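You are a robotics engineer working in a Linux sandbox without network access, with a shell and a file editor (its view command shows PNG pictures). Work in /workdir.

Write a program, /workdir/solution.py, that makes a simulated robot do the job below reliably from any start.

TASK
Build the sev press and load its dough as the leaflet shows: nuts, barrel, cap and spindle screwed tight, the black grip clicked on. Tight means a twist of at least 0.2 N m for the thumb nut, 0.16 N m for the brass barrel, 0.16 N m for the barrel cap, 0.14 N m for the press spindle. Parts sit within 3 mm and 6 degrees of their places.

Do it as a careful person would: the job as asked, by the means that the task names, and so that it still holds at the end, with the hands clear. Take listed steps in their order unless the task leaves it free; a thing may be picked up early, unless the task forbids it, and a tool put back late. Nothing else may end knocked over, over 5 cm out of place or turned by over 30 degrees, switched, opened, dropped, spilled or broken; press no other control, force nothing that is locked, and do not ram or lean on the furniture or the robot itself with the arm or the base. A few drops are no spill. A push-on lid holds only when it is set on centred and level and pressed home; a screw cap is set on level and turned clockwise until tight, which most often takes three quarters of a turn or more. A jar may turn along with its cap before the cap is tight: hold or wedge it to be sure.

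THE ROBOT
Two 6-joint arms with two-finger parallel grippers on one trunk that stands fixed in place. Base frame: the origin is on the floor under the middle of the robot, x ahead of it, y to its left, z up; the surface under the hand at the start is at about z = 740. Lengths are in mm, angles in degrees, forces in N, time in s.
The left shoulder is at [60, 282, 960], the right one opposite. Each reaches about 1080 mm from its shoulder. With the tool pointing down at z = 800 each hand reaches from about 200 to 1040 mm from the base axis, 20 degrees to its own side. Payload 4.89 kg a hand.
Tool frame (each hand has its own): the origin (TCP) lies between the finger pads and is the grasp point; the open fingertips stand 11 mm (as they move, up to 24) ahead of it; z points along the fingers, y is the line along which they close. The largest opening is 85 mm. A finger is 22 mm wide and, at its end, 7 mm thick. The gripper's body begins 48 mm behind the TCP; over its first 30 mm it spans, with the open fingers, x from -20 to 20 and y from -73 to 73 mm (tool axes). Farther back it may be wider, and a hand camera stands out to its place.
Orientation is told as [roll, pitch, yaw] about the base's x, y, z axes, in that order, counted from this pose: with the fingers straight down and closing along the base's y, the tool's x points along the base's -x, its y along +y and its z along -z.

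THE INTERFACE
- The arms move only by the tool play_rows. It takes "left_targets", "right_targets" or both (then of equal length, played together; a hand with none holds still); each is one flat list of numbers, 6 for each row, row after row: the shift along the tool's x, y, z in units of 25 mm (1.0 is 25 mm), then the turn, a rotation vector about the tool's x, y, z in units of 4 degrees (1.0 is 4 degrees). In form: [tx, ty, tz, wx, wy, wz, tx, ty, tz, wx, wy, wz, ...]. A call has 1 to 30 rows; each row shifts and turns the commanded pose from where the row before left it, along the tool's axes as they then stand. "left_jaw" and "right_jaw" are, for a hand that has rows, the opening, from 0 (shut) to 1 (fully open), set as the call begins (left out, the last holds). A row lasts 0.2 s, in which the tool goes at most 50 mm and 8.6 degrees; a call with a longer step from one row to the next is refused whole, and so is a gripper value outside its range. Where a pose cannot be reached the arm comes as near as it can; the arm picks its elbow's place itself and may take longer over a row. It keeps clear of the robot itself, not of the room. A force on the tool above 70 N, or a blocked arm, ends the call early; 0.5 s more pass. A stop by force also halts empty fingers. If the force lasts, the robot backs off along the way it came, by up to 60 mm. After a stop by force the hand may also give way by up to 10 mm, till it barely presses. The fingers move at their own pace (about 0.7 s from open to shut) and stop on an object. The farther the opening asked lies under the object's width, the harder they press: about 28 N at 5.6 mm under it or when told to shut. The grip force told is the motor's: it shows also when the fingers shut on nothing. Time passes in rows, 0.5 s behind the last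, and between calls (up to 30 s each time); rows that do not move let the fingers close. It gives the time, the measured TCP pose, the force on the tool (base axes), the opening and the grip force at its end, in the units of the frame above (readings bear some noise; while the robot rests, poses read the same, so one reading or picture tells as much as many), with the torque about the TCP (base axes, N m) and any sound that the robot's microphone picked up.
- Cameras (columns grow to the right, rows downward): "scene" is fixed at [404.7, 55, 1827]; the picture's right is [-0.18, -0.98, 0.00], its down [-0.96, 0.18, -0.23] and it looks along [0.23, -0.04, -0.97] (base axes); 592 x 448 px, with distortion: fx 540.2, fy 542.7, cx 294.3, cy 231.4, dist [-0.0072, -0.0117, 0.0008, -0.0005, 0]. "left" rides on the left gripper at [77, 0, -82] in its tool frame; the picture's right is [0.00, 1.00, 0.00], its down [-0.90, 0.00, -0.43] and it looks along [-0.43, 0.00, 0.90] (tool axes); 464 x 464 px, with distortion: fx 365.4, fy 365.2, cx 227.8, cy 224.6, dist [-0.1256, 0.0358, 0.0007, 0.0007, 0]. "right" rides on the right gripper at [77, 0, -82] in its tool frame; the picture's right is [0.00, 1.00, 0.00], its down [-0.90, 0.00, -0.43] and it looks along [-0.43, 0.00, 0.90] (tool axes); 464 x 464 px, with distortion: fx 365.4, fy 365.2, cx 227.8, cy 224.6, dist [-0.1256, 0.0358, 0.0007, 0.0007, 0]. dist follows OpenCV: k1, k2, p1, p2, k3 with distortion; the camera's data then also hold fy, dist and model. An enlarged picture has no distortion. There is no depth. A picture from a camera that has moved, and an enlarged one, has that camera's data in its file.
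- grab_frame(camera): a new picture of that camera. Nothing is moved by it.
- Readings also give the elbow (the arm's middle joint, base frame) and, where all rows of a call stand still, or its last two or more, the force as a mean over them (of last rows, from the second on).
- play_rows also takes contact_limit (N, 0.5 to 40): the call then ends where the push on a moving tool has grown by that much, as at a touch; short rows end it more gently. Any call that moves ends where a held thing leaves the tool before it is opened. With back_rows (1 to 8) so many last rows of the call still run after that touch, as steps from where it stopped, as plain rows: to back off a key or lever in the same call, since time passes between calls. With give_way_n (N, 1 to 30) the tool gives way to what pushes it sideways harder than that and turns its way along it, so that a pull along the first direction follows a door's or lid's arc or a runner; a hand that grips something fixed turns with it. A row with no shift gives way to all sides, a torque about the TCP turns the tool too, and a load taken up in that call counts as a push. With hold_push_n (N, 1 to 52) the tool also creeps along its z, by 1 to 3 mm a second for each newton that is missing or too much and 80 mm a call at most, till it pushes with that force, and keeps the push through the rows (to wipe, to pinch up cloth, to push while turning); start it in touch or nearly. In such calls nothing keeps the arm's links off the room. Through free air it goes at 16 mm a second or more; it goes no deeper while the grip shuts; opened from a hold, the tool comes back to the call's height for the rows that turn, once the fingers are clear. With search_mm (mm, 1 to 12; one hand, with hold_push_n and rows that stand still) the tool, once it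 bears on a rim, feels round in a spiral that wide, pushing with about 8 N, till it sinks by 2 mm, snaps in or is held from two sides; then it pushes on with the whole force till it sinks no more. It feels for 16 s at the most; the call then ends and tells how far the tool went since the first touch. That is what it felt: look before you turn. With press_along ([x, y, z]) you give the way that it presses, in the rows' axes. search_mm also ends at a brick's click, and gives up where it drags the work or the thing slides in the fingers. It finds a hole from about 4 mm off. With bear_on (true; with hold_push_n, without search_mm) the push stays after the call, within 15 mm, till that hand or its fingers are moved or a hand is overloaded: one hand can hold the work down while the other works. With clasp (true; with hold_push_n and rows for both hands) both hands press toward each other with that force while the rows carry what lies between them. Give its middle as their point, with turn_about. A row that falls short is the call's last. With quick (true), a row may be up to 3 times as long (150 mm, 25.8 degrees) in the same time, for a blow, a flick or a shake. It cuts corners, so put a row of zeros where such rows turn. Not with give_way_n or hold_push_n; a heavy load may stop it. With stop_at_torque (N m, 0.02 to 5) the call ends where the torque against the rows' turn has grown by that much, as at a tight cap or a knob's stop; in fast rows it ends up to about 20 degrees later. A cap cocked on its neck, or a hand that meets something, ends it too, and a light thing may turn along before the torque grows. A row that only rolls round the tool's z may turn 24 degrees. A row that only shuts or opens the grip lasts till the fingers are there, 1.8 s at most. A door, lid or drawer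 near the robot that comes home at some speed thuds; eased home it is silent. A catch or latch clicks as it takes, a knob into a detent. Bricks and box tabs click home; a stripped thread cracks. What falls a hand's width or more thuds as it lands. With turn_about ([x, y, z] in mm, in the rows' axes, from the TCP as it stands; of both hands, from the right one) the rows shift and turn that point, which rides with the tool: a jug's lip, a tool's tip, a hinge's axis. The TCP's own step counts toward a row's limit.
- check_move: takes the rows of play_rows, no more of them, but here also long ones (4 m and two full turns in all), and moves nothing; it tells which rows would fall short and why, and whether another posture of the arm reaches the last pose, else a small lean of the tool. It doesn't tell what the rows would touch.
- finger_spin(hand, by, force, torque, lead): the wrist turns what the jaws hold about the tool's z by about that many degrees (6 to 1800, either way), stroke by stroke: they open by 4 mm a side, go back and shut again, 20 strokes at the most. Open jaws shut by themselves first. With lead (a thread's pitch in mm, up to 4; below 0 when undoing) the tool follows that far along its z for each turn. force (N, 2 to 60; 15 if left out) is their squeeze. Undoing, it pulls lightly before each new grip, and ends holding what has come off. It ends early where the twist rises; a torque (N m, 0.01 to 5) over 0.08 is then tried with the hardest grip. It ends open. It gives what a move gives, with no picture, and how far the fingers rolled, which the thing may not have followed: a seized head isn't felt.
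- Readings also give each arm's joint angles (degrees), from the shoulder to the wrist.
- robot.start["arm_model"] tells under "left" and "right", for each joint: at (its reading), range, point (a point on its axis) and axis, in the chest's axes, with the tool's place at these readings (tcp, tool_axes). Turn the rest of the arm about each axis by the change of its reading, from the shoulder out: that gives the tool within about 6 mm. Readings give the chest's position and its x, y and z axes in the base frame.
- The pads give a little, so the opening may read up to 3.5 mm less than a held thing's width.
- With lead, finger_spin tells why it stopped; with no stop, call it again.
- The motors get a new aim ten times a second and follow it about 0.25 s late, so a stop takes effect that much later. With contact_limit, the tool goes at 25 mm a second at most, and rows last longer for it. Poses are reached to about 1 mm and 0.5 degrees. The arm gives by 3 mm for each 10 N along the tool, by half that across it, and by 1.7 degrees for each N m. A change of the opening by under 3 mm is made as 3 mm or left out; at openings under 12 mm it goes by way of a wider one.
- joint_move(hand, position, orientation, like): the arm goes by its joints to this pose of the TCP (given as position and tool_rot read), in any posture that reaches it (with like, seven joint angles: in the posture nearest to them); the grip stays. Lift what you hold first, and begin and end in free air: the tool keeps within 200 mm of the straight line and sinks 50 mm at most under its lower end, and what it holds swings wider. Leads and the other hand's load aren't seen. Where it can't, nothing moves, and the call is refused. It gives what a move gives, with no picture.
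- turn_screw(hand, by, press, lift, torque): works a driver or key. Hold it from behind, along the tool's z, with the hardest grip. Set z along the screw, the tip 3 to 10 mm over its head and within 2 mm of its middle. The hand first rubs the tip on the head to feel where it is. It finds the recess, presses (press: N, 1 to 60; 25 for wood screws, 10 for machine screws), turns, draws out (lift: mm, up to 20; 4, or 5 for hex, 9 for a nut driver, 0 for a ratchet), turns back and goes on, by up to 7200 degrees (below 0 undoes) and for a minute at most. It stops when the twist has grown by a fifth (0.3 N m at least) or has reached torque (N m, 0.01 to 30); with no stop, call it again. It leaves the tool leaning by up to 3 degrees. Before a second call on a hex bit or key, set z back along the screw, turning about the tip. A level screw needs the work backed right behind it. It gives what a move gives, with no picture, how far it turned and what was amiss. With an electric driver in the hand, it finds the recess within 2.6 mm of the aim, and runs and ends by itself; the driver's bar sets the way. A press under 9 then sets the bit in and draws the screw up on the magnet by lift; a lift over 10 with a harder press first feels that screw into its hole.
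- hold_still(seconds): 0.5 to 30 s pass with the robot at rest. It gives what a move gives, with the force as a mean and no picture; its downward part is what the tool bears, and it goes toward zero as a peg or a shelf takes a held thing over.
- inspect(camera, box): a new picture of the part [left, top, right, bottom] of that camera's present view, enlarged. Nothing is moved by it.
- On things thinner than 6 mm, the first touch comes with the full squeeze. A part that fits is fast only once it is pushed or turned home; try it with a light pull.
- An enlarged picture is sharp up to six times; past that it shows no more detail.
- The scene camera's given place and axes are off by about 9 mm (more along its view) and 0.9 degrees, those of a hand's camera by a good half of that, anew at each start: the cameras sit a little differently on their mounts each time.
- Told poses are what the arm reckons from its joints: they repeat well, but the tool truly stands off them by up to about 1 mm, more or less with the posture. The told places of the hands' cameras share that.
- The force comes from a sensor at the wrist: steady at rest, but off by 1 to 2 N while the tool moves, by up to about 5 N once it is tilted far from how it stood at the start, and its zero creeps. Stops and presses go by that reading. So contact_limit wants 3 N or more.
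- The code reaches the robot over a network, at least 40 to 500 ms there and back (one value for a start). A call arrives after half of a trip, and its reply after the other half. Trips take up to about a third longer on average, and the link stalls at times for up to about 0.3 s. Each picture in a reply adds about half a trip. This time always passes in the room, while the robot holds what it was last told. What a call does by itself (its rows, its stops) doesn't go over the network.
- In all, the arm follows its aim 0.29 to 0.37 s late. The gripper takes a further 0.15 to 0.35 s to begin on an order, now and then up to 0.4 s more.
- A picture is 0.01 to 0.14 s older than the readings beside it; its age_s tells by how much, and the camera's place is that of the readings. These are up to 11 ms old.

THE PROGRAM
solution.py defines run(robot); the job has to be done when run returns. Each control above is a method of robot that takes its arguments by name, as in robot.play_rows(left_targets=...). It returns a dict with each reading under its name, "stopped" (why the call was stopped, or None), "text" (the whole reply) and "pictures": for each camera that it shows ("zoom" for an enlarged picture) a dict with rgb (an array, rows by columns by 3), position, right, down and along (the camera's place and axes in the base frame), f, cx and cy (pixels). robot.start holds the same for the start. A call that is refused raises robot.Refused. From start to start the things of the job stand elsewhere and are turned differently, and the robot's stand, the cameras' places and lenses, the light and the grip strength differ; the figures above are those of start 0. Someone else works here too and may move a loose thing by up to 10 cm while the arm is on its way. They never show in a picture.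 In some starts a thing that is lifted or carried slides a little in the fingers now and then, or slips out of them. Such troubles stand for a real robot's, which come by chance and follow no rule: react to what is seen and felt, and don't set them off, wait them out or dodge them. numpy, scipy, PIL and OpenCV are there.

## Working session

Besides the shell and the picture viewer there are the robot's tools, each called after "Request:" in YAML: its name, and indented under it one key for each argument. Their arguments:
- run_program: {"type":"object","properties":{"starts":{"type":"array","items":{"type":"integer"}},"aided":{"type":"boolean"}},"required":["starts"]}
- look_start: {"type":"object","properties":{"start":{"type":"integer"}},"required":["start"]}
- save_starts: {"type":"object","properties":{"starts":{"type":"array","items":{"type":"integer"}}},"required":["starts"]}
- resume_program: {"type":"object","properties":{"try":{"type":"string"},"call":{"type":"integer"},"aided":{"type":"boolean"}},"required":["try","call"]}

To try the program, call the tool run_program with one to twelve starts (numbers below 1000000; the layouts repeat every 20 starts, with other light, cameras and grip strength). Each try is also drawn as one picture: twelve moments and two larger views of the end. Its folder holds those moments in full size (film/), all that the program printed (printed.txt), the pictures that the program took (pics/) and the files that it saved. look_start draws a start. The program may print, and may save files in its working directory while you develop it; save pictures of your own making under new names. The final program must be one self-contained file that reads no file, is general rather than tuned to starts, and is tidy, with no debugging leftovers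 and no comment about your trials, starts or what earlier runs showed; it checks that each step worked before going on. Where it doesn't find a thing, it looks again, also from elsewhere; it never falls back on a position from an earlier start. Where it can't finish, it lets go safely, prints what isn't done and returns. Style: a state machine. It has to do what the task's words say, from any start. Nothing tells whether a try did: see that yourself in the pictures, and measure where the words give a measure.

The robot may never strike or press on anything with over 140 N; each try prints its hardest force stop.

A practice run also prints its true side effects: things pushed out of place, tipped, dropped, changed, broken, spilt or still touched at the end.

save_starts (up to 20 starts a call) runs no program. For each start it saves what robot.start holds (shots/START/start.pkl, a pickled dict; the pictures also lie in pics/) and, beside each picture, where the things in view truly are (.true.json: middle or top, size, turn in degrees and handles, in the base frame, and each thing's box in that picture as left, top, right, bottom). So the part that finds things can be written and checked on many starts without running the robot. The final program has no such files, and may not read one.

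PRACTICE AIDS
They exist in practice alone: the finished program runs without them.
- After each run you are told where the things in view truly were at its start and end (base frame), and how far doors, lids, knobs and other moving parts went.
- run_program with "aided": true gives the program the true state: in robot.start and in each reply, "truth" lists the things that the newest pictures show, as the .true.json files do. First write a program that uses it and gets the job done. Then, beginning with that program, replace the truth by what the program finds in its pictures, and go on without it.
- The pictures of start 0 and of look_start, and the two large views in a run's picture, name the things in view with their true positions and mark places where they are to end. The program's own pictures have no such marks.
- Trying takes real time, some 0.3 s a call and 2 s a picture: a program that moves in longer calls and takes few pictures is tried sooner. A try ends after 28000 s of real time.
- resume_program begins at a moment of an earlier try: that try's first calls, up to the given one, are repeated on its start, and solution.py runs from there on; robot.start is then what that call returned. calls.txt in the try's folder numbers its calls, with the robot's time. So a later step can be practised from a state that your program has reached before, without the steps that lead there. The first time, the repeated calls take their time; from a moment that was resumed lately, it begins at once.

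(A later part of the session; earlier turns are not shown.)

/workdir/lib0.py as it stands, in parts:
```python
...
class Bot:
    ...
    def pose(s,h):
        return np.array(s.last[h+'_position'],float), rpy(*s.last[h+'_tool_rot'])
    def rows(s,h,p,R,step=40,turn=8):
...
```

View /workdir/v/a.png

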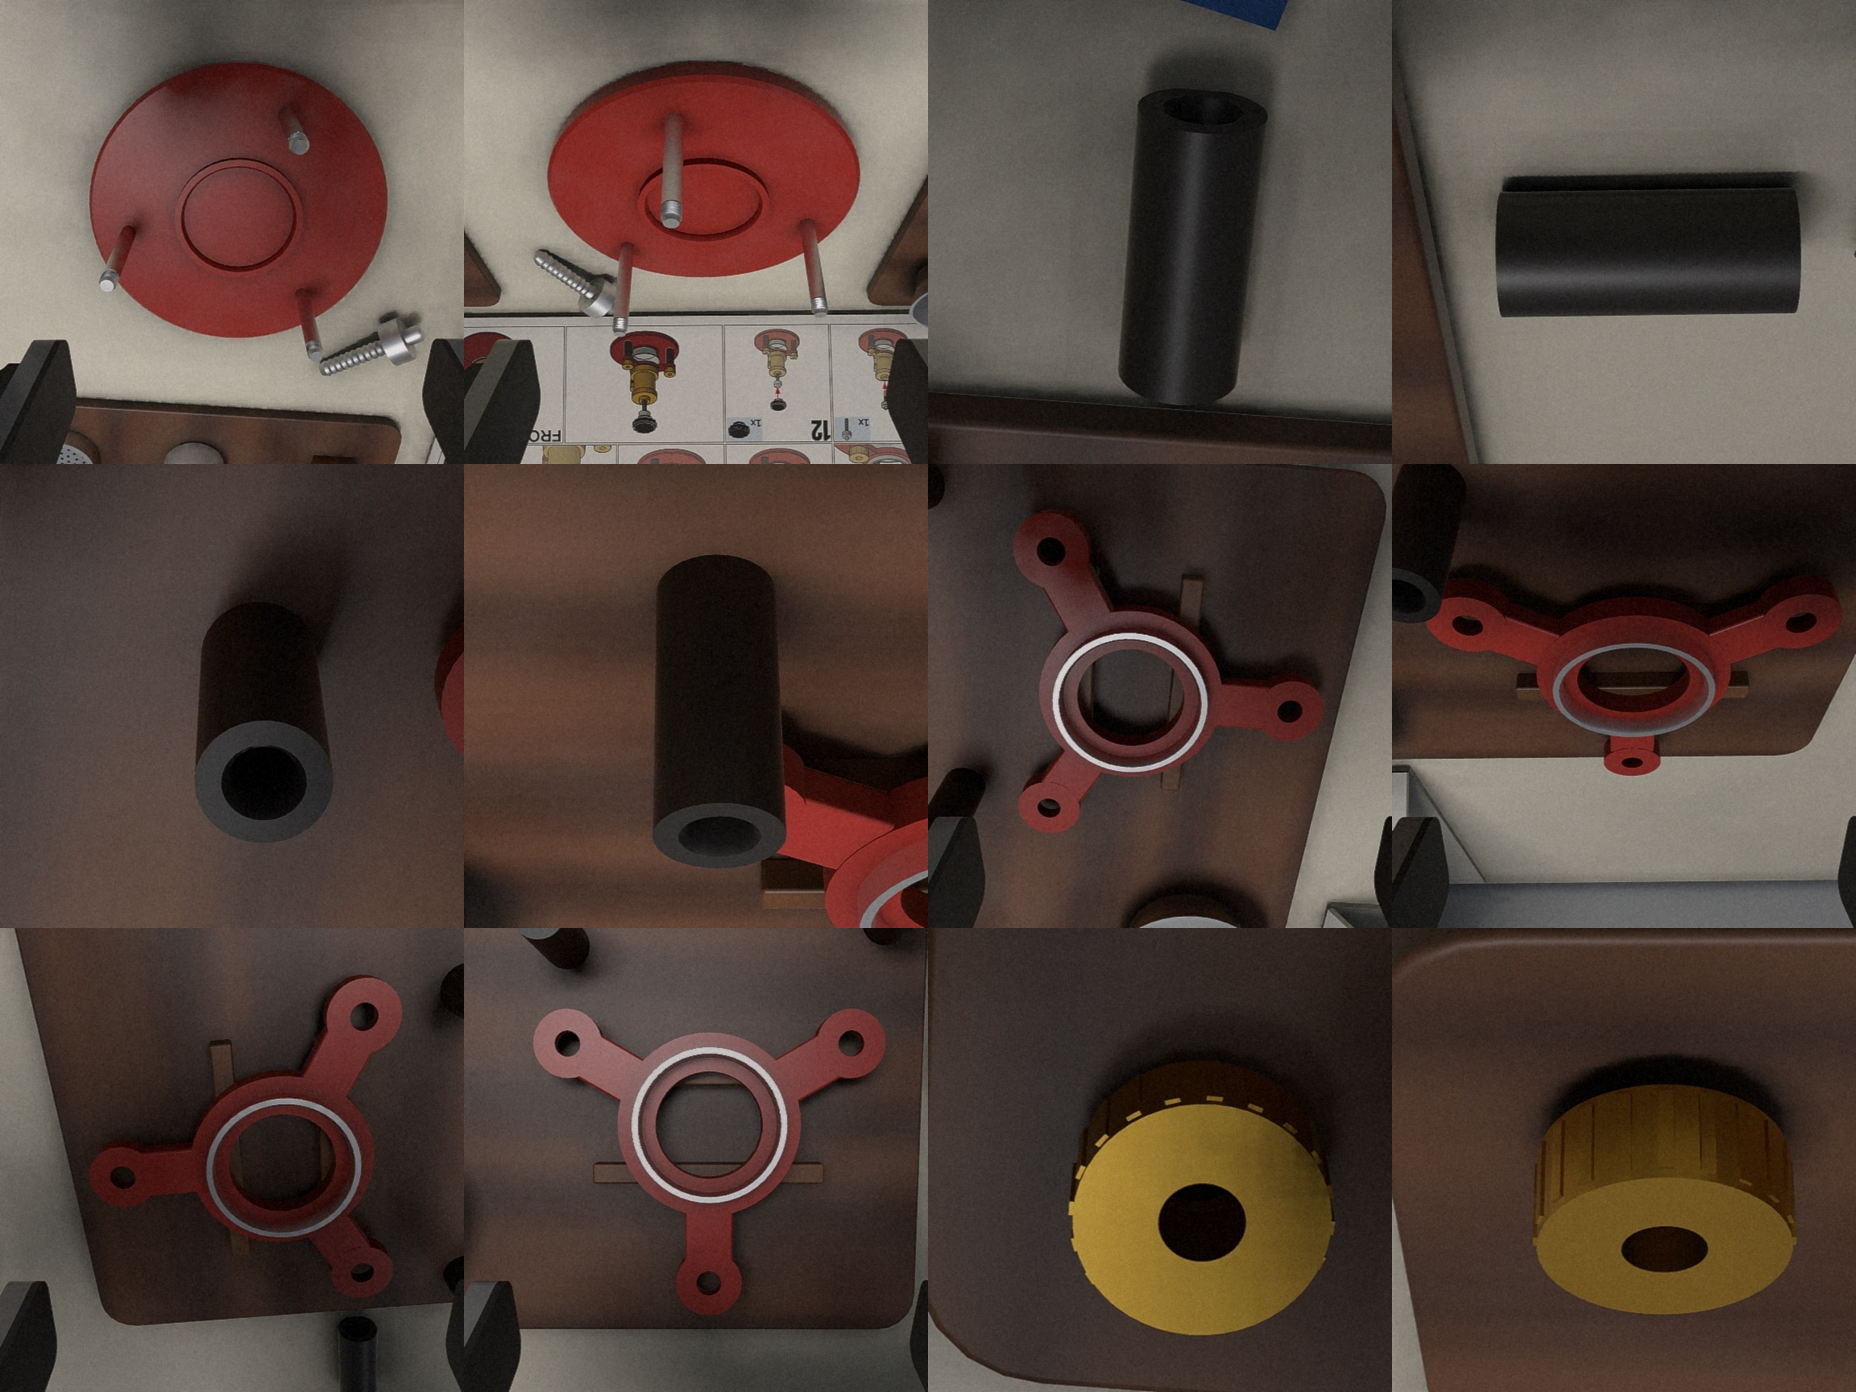

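View /workdir/v/b.png

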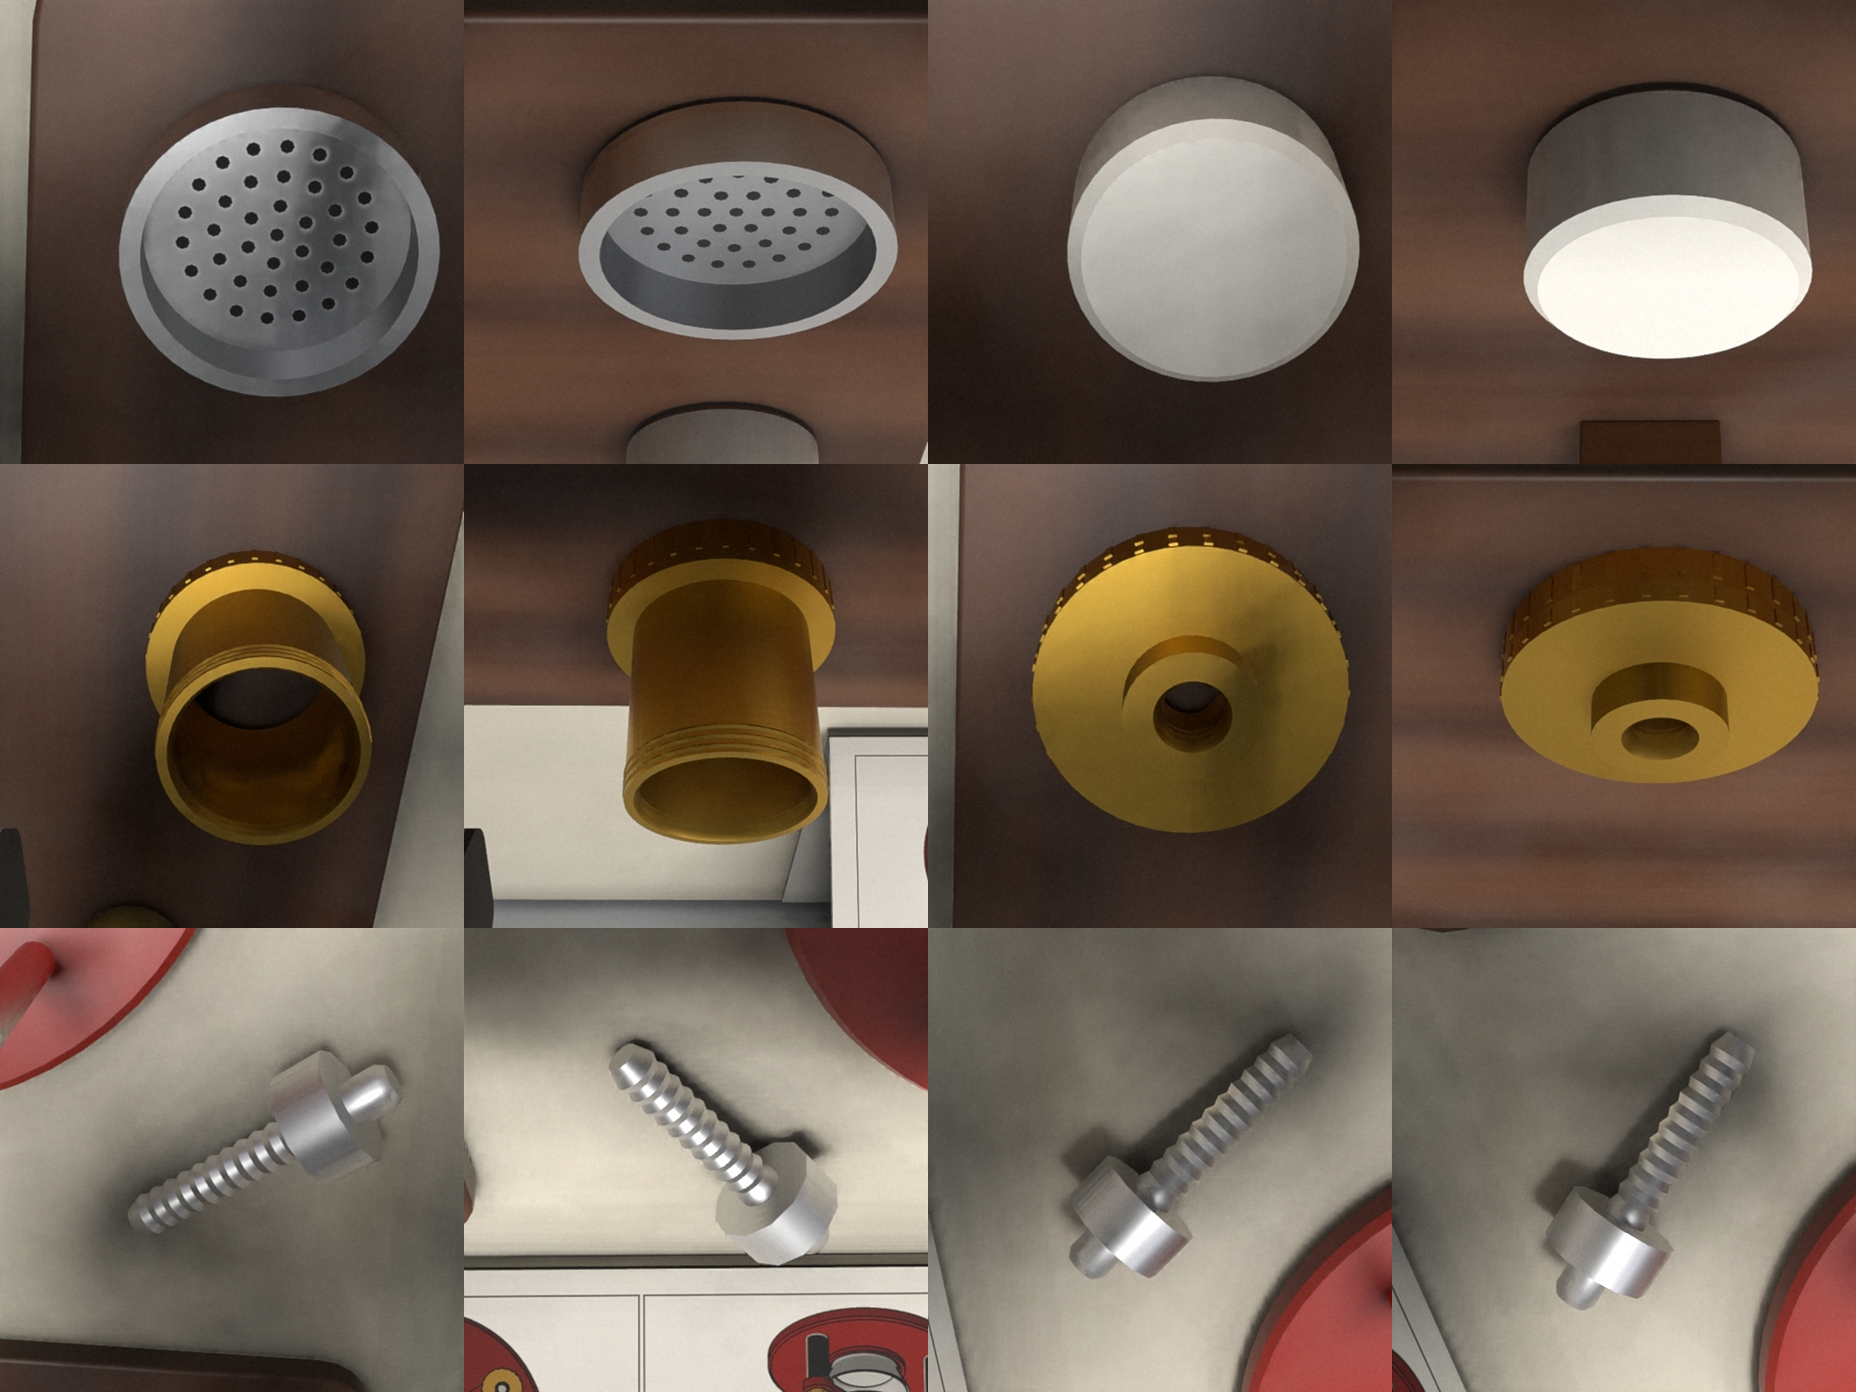

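```bash
cd /workdir && mkdir -p src && cat > src/a_head.py <<'E'
"""Builds a sev press with two arms: finds each part by its outline, fits it, and checks it."""
import math

import cv2
import numpy as np
from numpy.lib.stride_tricks import sliding_window_view
from scipy.spatial.transform import Rotation

EX, EY, EZ = np.eye(3)
TOOL_DOWN = np.diag([-1.0, 1.0, -1.0])


# ---------------------------------------------------------------- geometry

def unit(v):
    return np.asarray(v, float) / max(np.linalg.norm(v), 1e-12)


def turn(axis, degrees):
    return cv2.Rodrigues(unit(axis) * math.radians(degrees))[0]


def rotvec(R):
    return Rotation.from_matrix(R).as_rotvec(degrees=True)


def angle_between(a, b):
    return math.degrees(math.acos(np.clip(unit(a) @ unit(b), -1, 1)))


def swing(a, b):
    """The shortest rotation that takes direction a to direction b."""
    axis = np.cross(a, b)
    if np.linalg.norm(axis) < 1e-9:
        axis = np.cross(a, EX if abs(a[0]) < 0.9 else EY)
    return turn(axis, angle_between(a, b))


def heading(degrees):
    return np.array([math.cos(math.radians(degrees)), math.sin(math.radians(degrees)), 0.0])


def bearing(v):
    return math.degrees(math.atan2(v[1], v[0]))


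def wrap(degrees, period=360.0):
    return (degrees + period / 2) % period - period / 2


def tool_rotation(yaw, pitch=0.0):
    return turn(EZ, yaw) @ turn(EY, pitch) @ TOOL_DOWN


class Pose:
    def __init__(self, p=(0, 0, 0), R=None):
        self.p = np.array(p, float)
        self.R = np.eye(3) if R is None else np.array(R, float)

    def __matmul__(self, other):
        return Pose(self.p + self.R @ other.p, self.R @ other.R)

    def inverse(self):
        return Pose(-self.R.T @ self.p, self.R.T)

    def apply(self, points):
        return np.asarray(points, float) @ self.R.T + self.p

    def local(self, points):
        return (np.asarray(points, float) - self.p) @ self.R

    def moved(self, shift):
        return Pose(self.p + shift, self.R)

    def nudged(self, step):
        """This pose after a shift (mm) and a turn (radians) along its own axes."""
        return self @ Pose(step[:3], cv2.Rodrigues(np.array(step[3:], float))[0])

    @property
    def axis(self):
        return self.R[:, 2]

    @property
    def tilt(self):
        return angle_between(self.axis, EZ)

E
cat > vis0.py <<'E'
exec(open('/workdir/src/a_head.py').read())
class Lathe:
    CELL=0.25
    def __init__(self, profile, at=(0,0,0), sharp=None):
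        self.profile=np.array(profile,float)[:,:2]; self.at=np.array(at,float)
        self.sharp=[i for i,v in enumerate(profile) if v[0]>0 and (len(v)<3 or v[2])]
        self.low=self.profile[:,1].min()-1
        px=(self.profile-[0,self.low])/self.CELL
        grid=np.zeros((int(px[:,1].max())+5,int(px[:,0].max())+5),np.uint8)
        cv2.fillPoly(grid,[np.round((px-0.5)*16).astype(np.int32)],1,shift=4)
        self.grid=cv2.erode(grid,np.ones((3,3),np.uint8))>0
    def contains(self,P):
        d=P-self.at
        r=np.minimum(np.hypot(d[...,0],d[...,1])/self.CELL,self.grid.shape[1]-1).astype(int)
        z=np.clip((d[...,2]-self.low)/self.CELL,0,self.grid.shape[0]-1).astype(int)
        return self.grid[z,r]
    def outline(self,eye,step):
        P,T,I=[],[],[]
        for i in self.sharp:
            r,z=self.profile[i]
            n=max(12,int(2*math.pi*r/step)); a=np.arange(n)*2*math.pi/n
            c,s=np.cos(a),np.sin(a)
            P.append(np.c_[r*c,r*s,np.full(n,z)]);T.append(np.c_[-s,c,0*c]);I.append(np.c_[np.full(n,i),np.full(n,i),np.zeros(n)])
        e=eye-self.at; rho=max(math.hypot(e[0],e[1]),1e-6); phi=math.atan2(e[1],e[0])
        for i,((r0,z0),(r1,z1)) in enumerate(zip(self.profile,self.profile[1:])):
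            if z1-z0<2.5 or r0<=0: continue
            k=(r0+(r1-r0)/(z1-z0)*(e[2]-z0))/rho
            if abs(k)>=1: continue
            n=max(2,int((z1-z0)/step)); t=(np.arange(n)+.5)/n
            for a in (phi+math.acos(k),phi-math.acos(k)):
                A=np.array([r0*math.cos(a),r0*math.sin(a),z0]);B=np.array([r1*math.cos(a),r1*math.sin(a),z1])
                P.append(A+np.outer(t,B-A));T.append(np.tile(unit(B-A),(n,1)));I.append(np.c_[np.full(n,i),np.full(n,i+1),t])
        return np.vstack(P)+self.at,np.vstack(T),np.vstack(I)
class Shape:
    def __init__(self,lathes,step):
        self.lathes=lathes;self.step=step
    def outline(self,eye):
        o=[l.outline(eye,self.step) for l in self.lathes]
        P=np.vstack([a[0] for a in o]);T=np.vstack([a[1] for a in o]);I=np.vstack([np.c_[np.full(len(a[2]),k),a[2]] for k,a in enumerate(o)])
        d=eye-P;d/=np.linalg.norm(d,axis=1)[:,None]
        t=np.r_[0:12:0.6,12:90:1.0]
        X=P[:,None]+d[:,None]*t[None,:,None]
        hid=np.zeros(len(P),bool)
        for l in self.lathes: hid|=l.contains(X).any(1)
        return P[~hid],T[~hid],I[~hid]
class View:
    def __init__(self,pic,told=None):
        self.told=told or Pose(pic['position'],Rotation.from_matrix(np.c_[pic['right'],pic['down'],pic['along']]).as_matrix())
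        self.f=pic['f'];self.c=np.array([pic['cx'],pic['cy']]);self.rgb=pic['rgb']
        self.img=cv2.GaussianBlur(np.sqrt(pic['rgb'].astype(np.float32)/255),(0,0),0.9)
        self.cam=self.told
    def project(self,P):
        X=self.cam.local(P); return self.f*X[...,:2]/X[...,2:]+self.c
    def edges(self,uv,n,sigma):
        K=int(min(40,2.5*sigma+3)); s=np.arange(-K,K+1,dtype=np.float32)
        t=n[:,::-1]*[1,-1]
        prof=0
        for o in (-2,0,2):
            m=(uv+o*t)[:,None]+n[:,None]*s[None,:,None]
            prof=prof+cv2.remap(self.img,m.astype(np.float32),None,cv2.INTER_LINEAR,borderMode=cv2.BORDER_REPLICATE)
        g=np.linalg.norm(prof[:,2:]-prof[:,:-2],axis=2)/6; s=s[2:-2]
        a,b,c=g[:,:-2],g[:,1:-1],g[:,2:]
        peak=(b>=a)&(b>c)
        st=b**2/(b**2+0.02**2)
        k=np.argmax(peak*st*np.exp(-0.5*(s/sigma)**2),1); i=np.arange(len(k))
        a,b,c=a[i,k],b[i,k],c[i,k]
        off=s[k]+0.5*(a-c)/np.minimum(a-2*b+c,-1e-9)*peak[i,k]
        return off,st[i,k]*peak[i,k]
def match(shape,pose,v,sig_mm):
    P,T,I=shape.outline(pose.local(v.cam.p))
    W=pose.apply(P);uv=v.project(W);t=v.project(pose.apply(P+0.1*T))-uv
    n=t[:,::-1]*[1,-1]/np.maximum(np.linalg.norm(t,axis=1),1e-9)[:,None]
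    ok=(uv>4).all(1)&(uv<np.array(v.img.shape[1::-1])-5).all(1)
    P,I,uv,n=P[ok],I[ok],uv[ok],n[ok]
    sc=v.f/v.cam.local(pose.p)[2]
    off,st=v.edges(uv,n,max(1.0,sig_mm*sc))
    return dict(P=P,I=I,uv=uv,n=n,off=off,st=st,sc=sc,hit=uv+n*off[:,None],w=st/(1+(off/max(0.7,sig_mm*sc*0.6))**2)**2)
def overlay(v,shape,pose,sig=0.3,z=1):
    m=match(shape,pose,v,sig); im=cv2.resize((np.sqrt(v.rgb/255.)*255).astype(np.uint8),None,fx=z,fy=z,interpolation=cv2.INTER_CUBIC)
    for u,o,s in zip(m['uv'],m['off'],m['st']):
        cv2.circle(im,tuple(np.round(((u+.5)*z-.5)*16).astype(int)),18,(0,255,0) if abs(o)<1.2 and s>.4 else (255,0,255),-1,cv2.LINE_AA,4)
    return im
E
cat > geo1.py <<'E'
from vis0 import *
import pickle
from PIL import Image
from scipy.optimize import least_squares
PROF={
'press base':[(0,0),(80,0,0),(80,10.5),(78.5,12),(32,12),(32,16),(29,16),(29,12),(0,12)],
'stud':[(0,12),(4.5,12,0),(4.5,60,0),(4,66,0),(3,68),(0,68)],
'catch dish':[(0,0),(28,0),(37,24),(35.5,24),(27,2),(0,2)],
'leg sleeve':[(5.5,0),(9,0),(9,42),(5.5,42)],
'three-armed cradle':[(21,0),(34,0),(34,9),(27.5,9),(27.5,14),(25,14),(25,9),(21,9)],
'lug':[(4.5,0),(12,0),(12,9),(4.5,9)],
'thumb nut':[(4.2,0),(8,0),(8,3),(12.6,3),(12.6,15),(4.2,15)],
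'steel die':[(0,0),(24.5,0),(24.5,12),(21,12),(21,3),(0,3)],
'dough roll':[(0,0),(16,0),(19.5,4,0),(19.5,34,0),(16,38),(0,38)],
'white piston':[(0,0),(19,0,0),(20.5,1.5),(20.5,20.5),(18.5,22),(0,22)],
'brass barrel':[(28,0),(31.6,0),(31.6,14),(24.5,14),(24.5,65.5),(21.5,65.5),(21.5,14),(28,14,0)],
'barrel cap':[(25,0),(28.6,0),(28.6,13),(11,13),(11,20),(6,20),(6,7,0),(25,7,0)],
'press spindle':[(0,0),(3.5,0),(5,3,0),(5,44),(12.7,44),(12.7,56),(5,56),(5,65),(3,68),(0,68)],
'black hand grip':[(0,0),(16,0),(16,10,0),(27,12),(27,21),(0,26)],
}
def shape(n,prof=PROF,R=62):
    L=[Lathe(prof[n])]
    if n=='press base': L+=[Lathe(prof['stud'],R*heading(a)) for a in (90,210,330)]
    if 'cradle' in n: L+=[Lathe(prof['lug'],R*heading(a)) for a in (90,210,330)]
    return Shape(L,4 if len(L)>1 else 2)
def load():
    G=[]
    for s in (6,0):
        D=pickle.load(open(f'runs/005_start{s}/data.pkl','rb'))
        for i in range(0,len(D),4):
            n,c,yaw,tilt=D[i]['tag']
            H=max(v[1] for v in PROF[n]) if n!='press base' else 68
            p=np.array(c)-[0,0,H/2]
            if tilt==0 and n!='press base' and 'cradle' not in n and 'grip' not in n: p[2]=749
            g=dict(n=n,cam=(s,D[i]['h']),views=[View(d['pic']) for d in D[i:i+4]],pose=Pose(p,turn(EZ,yaw)),tilt=tilt,c=np.array(c),yaw=yaw,D=D[i:i+4])
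            G.append(g)
    return G
if __name__=='__main__':
    G=load()
    ims=[]
    for g in G:
        if g['cam']==(6,'left') and g['n'] in('press base','three-armed cradle'):
            ims+=[overlay(v,shape(g['n']),g['pose']) for v in g['views'][:3]]
    Image.fromarray(np.vstack([np.hstack(ims[:3]),np.hstack(ims[3:])])).save('v/a.png')
E
python3 geo1.py
```

```text
Traceback (most recent call last):
  File "/workdir/geo1.py", line 43, in <module>
    ims+=[overlay(v,shape(g['n']),g['pose']) for v in g['views'][:3]]
                    ~~~~~^^^^^^^^
  File "/workdir/geo1.py", line 22, in shape
    L=[Lathe(prof[n])]
       ~~~~~^^^^^^^^^
  File "/workdir/vis0.py", line 5, in __init__
    self.profile=np.array(profile,float)[:,:2]; self.at=np.array(at,float)
                 ~~~~~~~~^^^^^^^^^^^^^^^
ValueError: setting an array element with a sequence. The requested array has an inhomogeneous shape after 1 dimensions. The detected shape was (9,) + inhomogeneous part.
```

View /workdir/v/a.png

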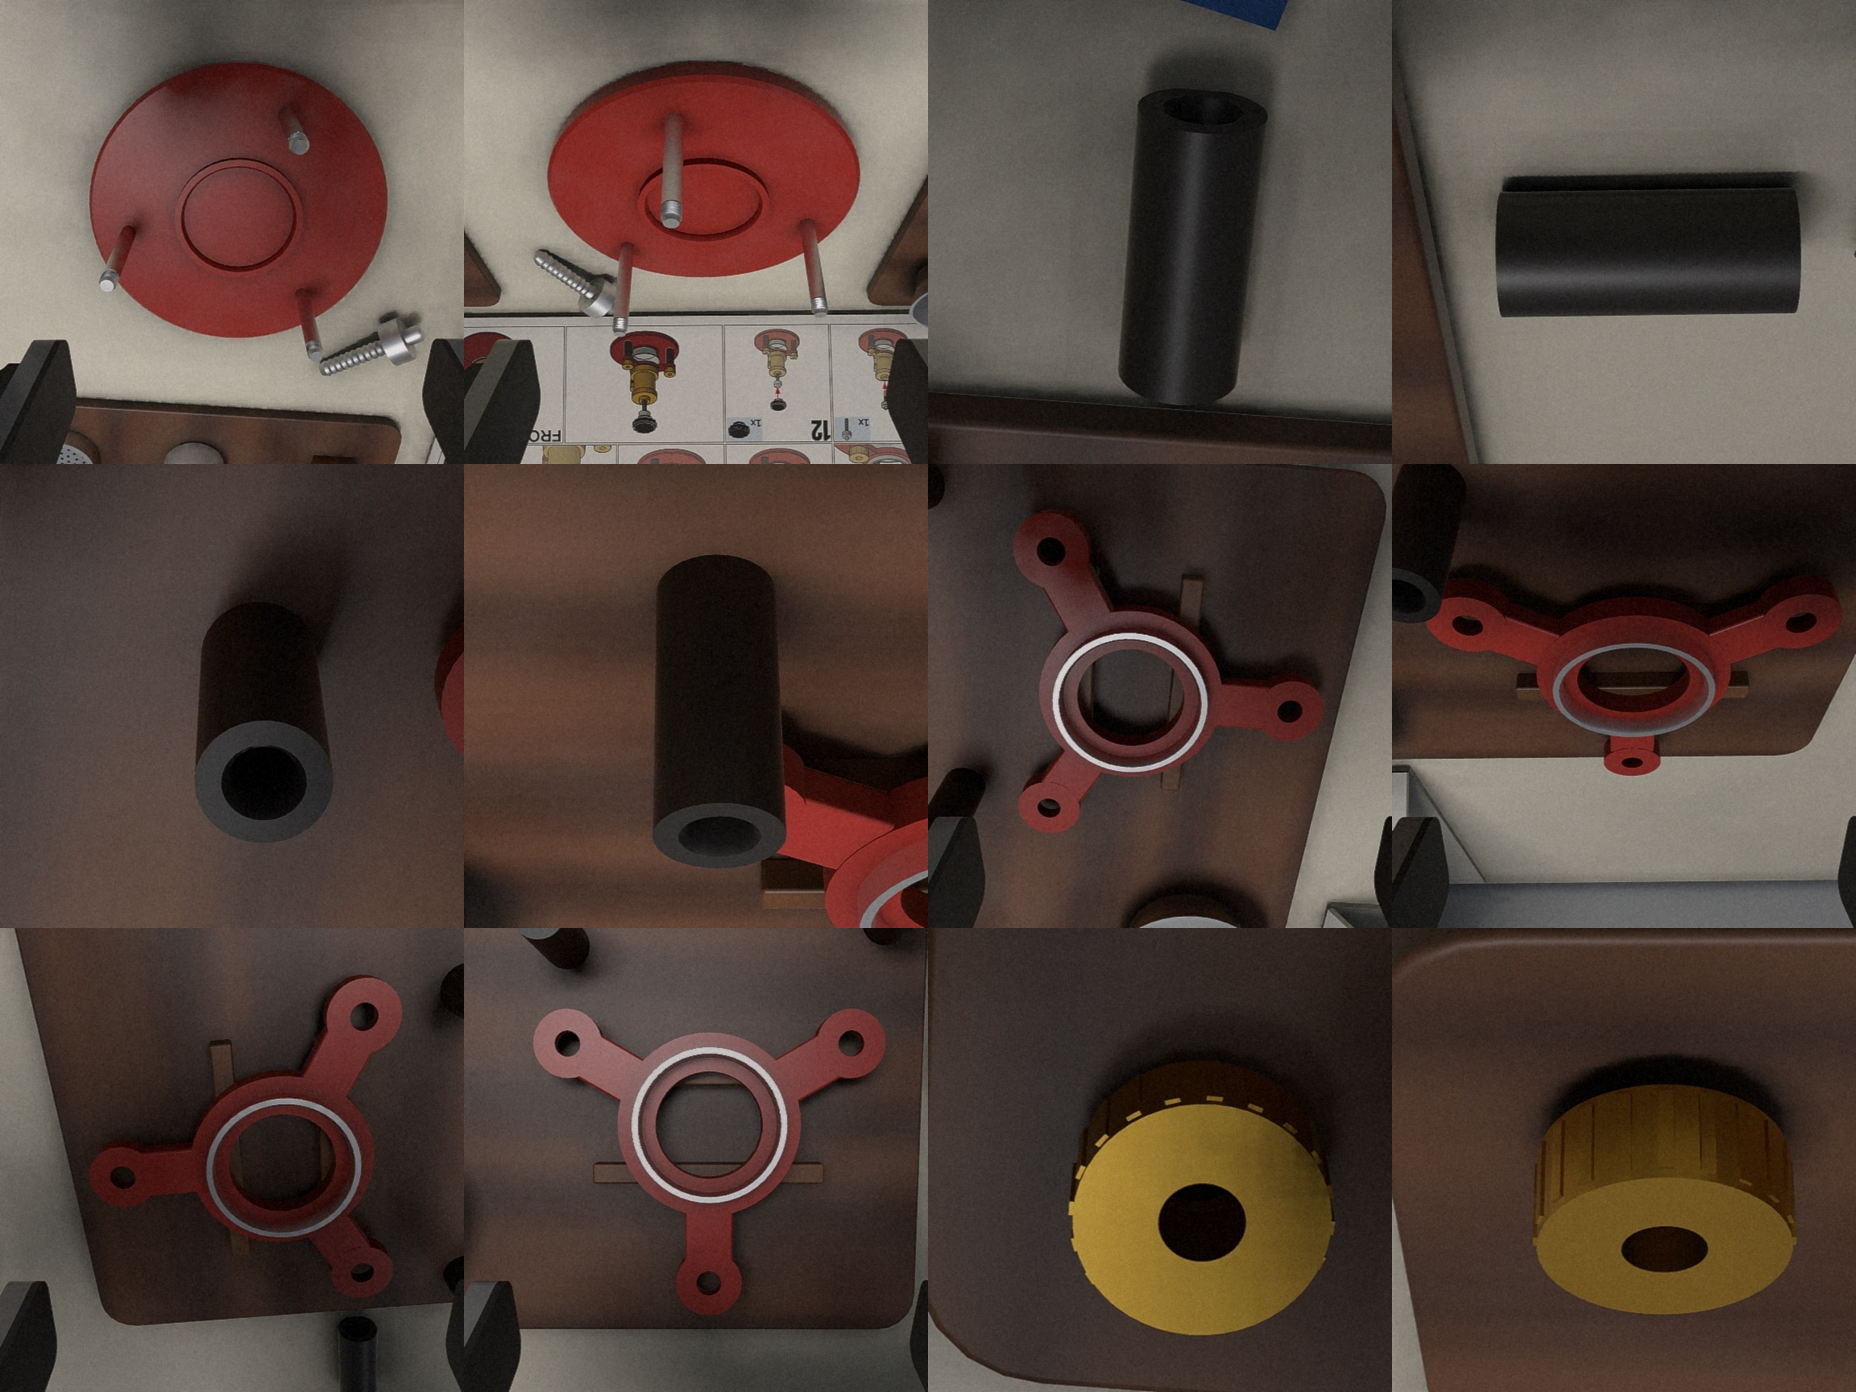

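```bash
cd /workdir && sed -i 's/self.profile=np.array(profile,float)\[:,:2\]/self.profile=np.array([v[:2] for v in profile],float)/' vis0.py && sed -i 's/R=62/R=60/' geo1.py && cat > geo2.py <<'E'
from geo1 import *
import copy
def shift_search(v,sh,pose,rng=12):
    m=match(sh,pose,v,0.3); k=max(1,int(m['sc']/1.5))
    im=cv2.resize(v.img,None,fx=1/k,fy=1/k,interpolation=cv2.INTER_AREA)
    gx=cv2.Sobel(im,-1,1,0)/8;gy=cv2.Sobel(im,-1,0,1)/8
    r=int(rng*m['sc']/k); E=[]
    for b in range(8):
        g=np.linalg.norm(gx*math.cos(b*math.pi/8)+gy*math.sin(b*math.pi/8),axis=2)
        E.append(np.pad(cv2.GaussianBlur((g*g/(g*g+.03**2)).astype(np.float32),(0,0),0.8),r+1))
    b=np.round(np.arctan2(m['n'][:,1],m['n'][:,0])/math.pi*8).astype(int)%8
    u=np.round((m['uv']+.5)/k-.5).astype(int)+1
    S=sliding_window_view(np.array(E),(2*r+1,2*r+1),axis=(1,2))[b,u[:,1],u[:,0]].mean(0)
    j=np.unravel_index(S.argmax(),S.shape)
    return (np.array(j[::-1])-r)*k
def setcam(g,mounts):
    for v in g['views']: v.cam=v.told.nudged(mounts[g['cam']])
if __name__=='__main__':
    G=load()
    for g in G:
        if 'cradle' in g['n']: g['pose']=g['pose']@Pose([0,-15,0])
    G=[g for g in G if g['tilt']==0]
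    mounts={}
    for cam in {g['cam'] for g in G}:
        obs=[]
        for g in G:
            if g['cam']==cam:
                for v in g['views']:
                    obs.append((v,g['pose'].apply([0,0,10]),v.project(g['pose'].apply([0,0,10]))+shift_search(v,shape(g['n']),g['pose'])))
        def f(x):
            r=[]
            for v,P,u in obs:
                v.cam=v.told.nudged(x); r+=list((v.project(P)-u)/v.f*190)
            return np.r_[r,x[:3]/5,x[3:]/.01]
        o=least_squares(f,np.zeros(6),loss='cauchy');mounts[cam]=o.x
        print(cam,o.x[:3].round(2),np.degrees(o.x[3:]).round(2),np.median(abs(o.fun)))
    pickle.dump(mounts,open('mounts0.pkl','wb'))
    ims=[]
    for g in G:
        setcam(g,mounts)
        if g['cam'][0]==6 and (g['n']!='press base' or g['cam'][1]=='left'):
            ims+=[overlay(g['views'][1],shape(g['n']),g['pose'])]
    while len(ims)%4: ims.append(ims[0]*0)
    Image.fromarray(np.vstack([np.hstack(ims[i:i+4]) for i in range(0,len(ims),4)])).save('v/a.png')
E
python3 geo2.py
```

```text
(0, 'right') [ 1.94 -1.29 -1.34] [-0.12  0.1  -0.01] 0.6009836883077173
(6, 'right') [-7.2  -0.67 -2.18] [-0.26  0.31 -0.03] 0.7584508426441272
(0, 'left') [0.6  1.83 0.31] [-0.03 -0.02 -0.01] 0.6406647832035408
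(6, 'left') [-3.72 -2.39 -0.77] [-0.05 -0.06 -0.03] 0.6718347467386943
```

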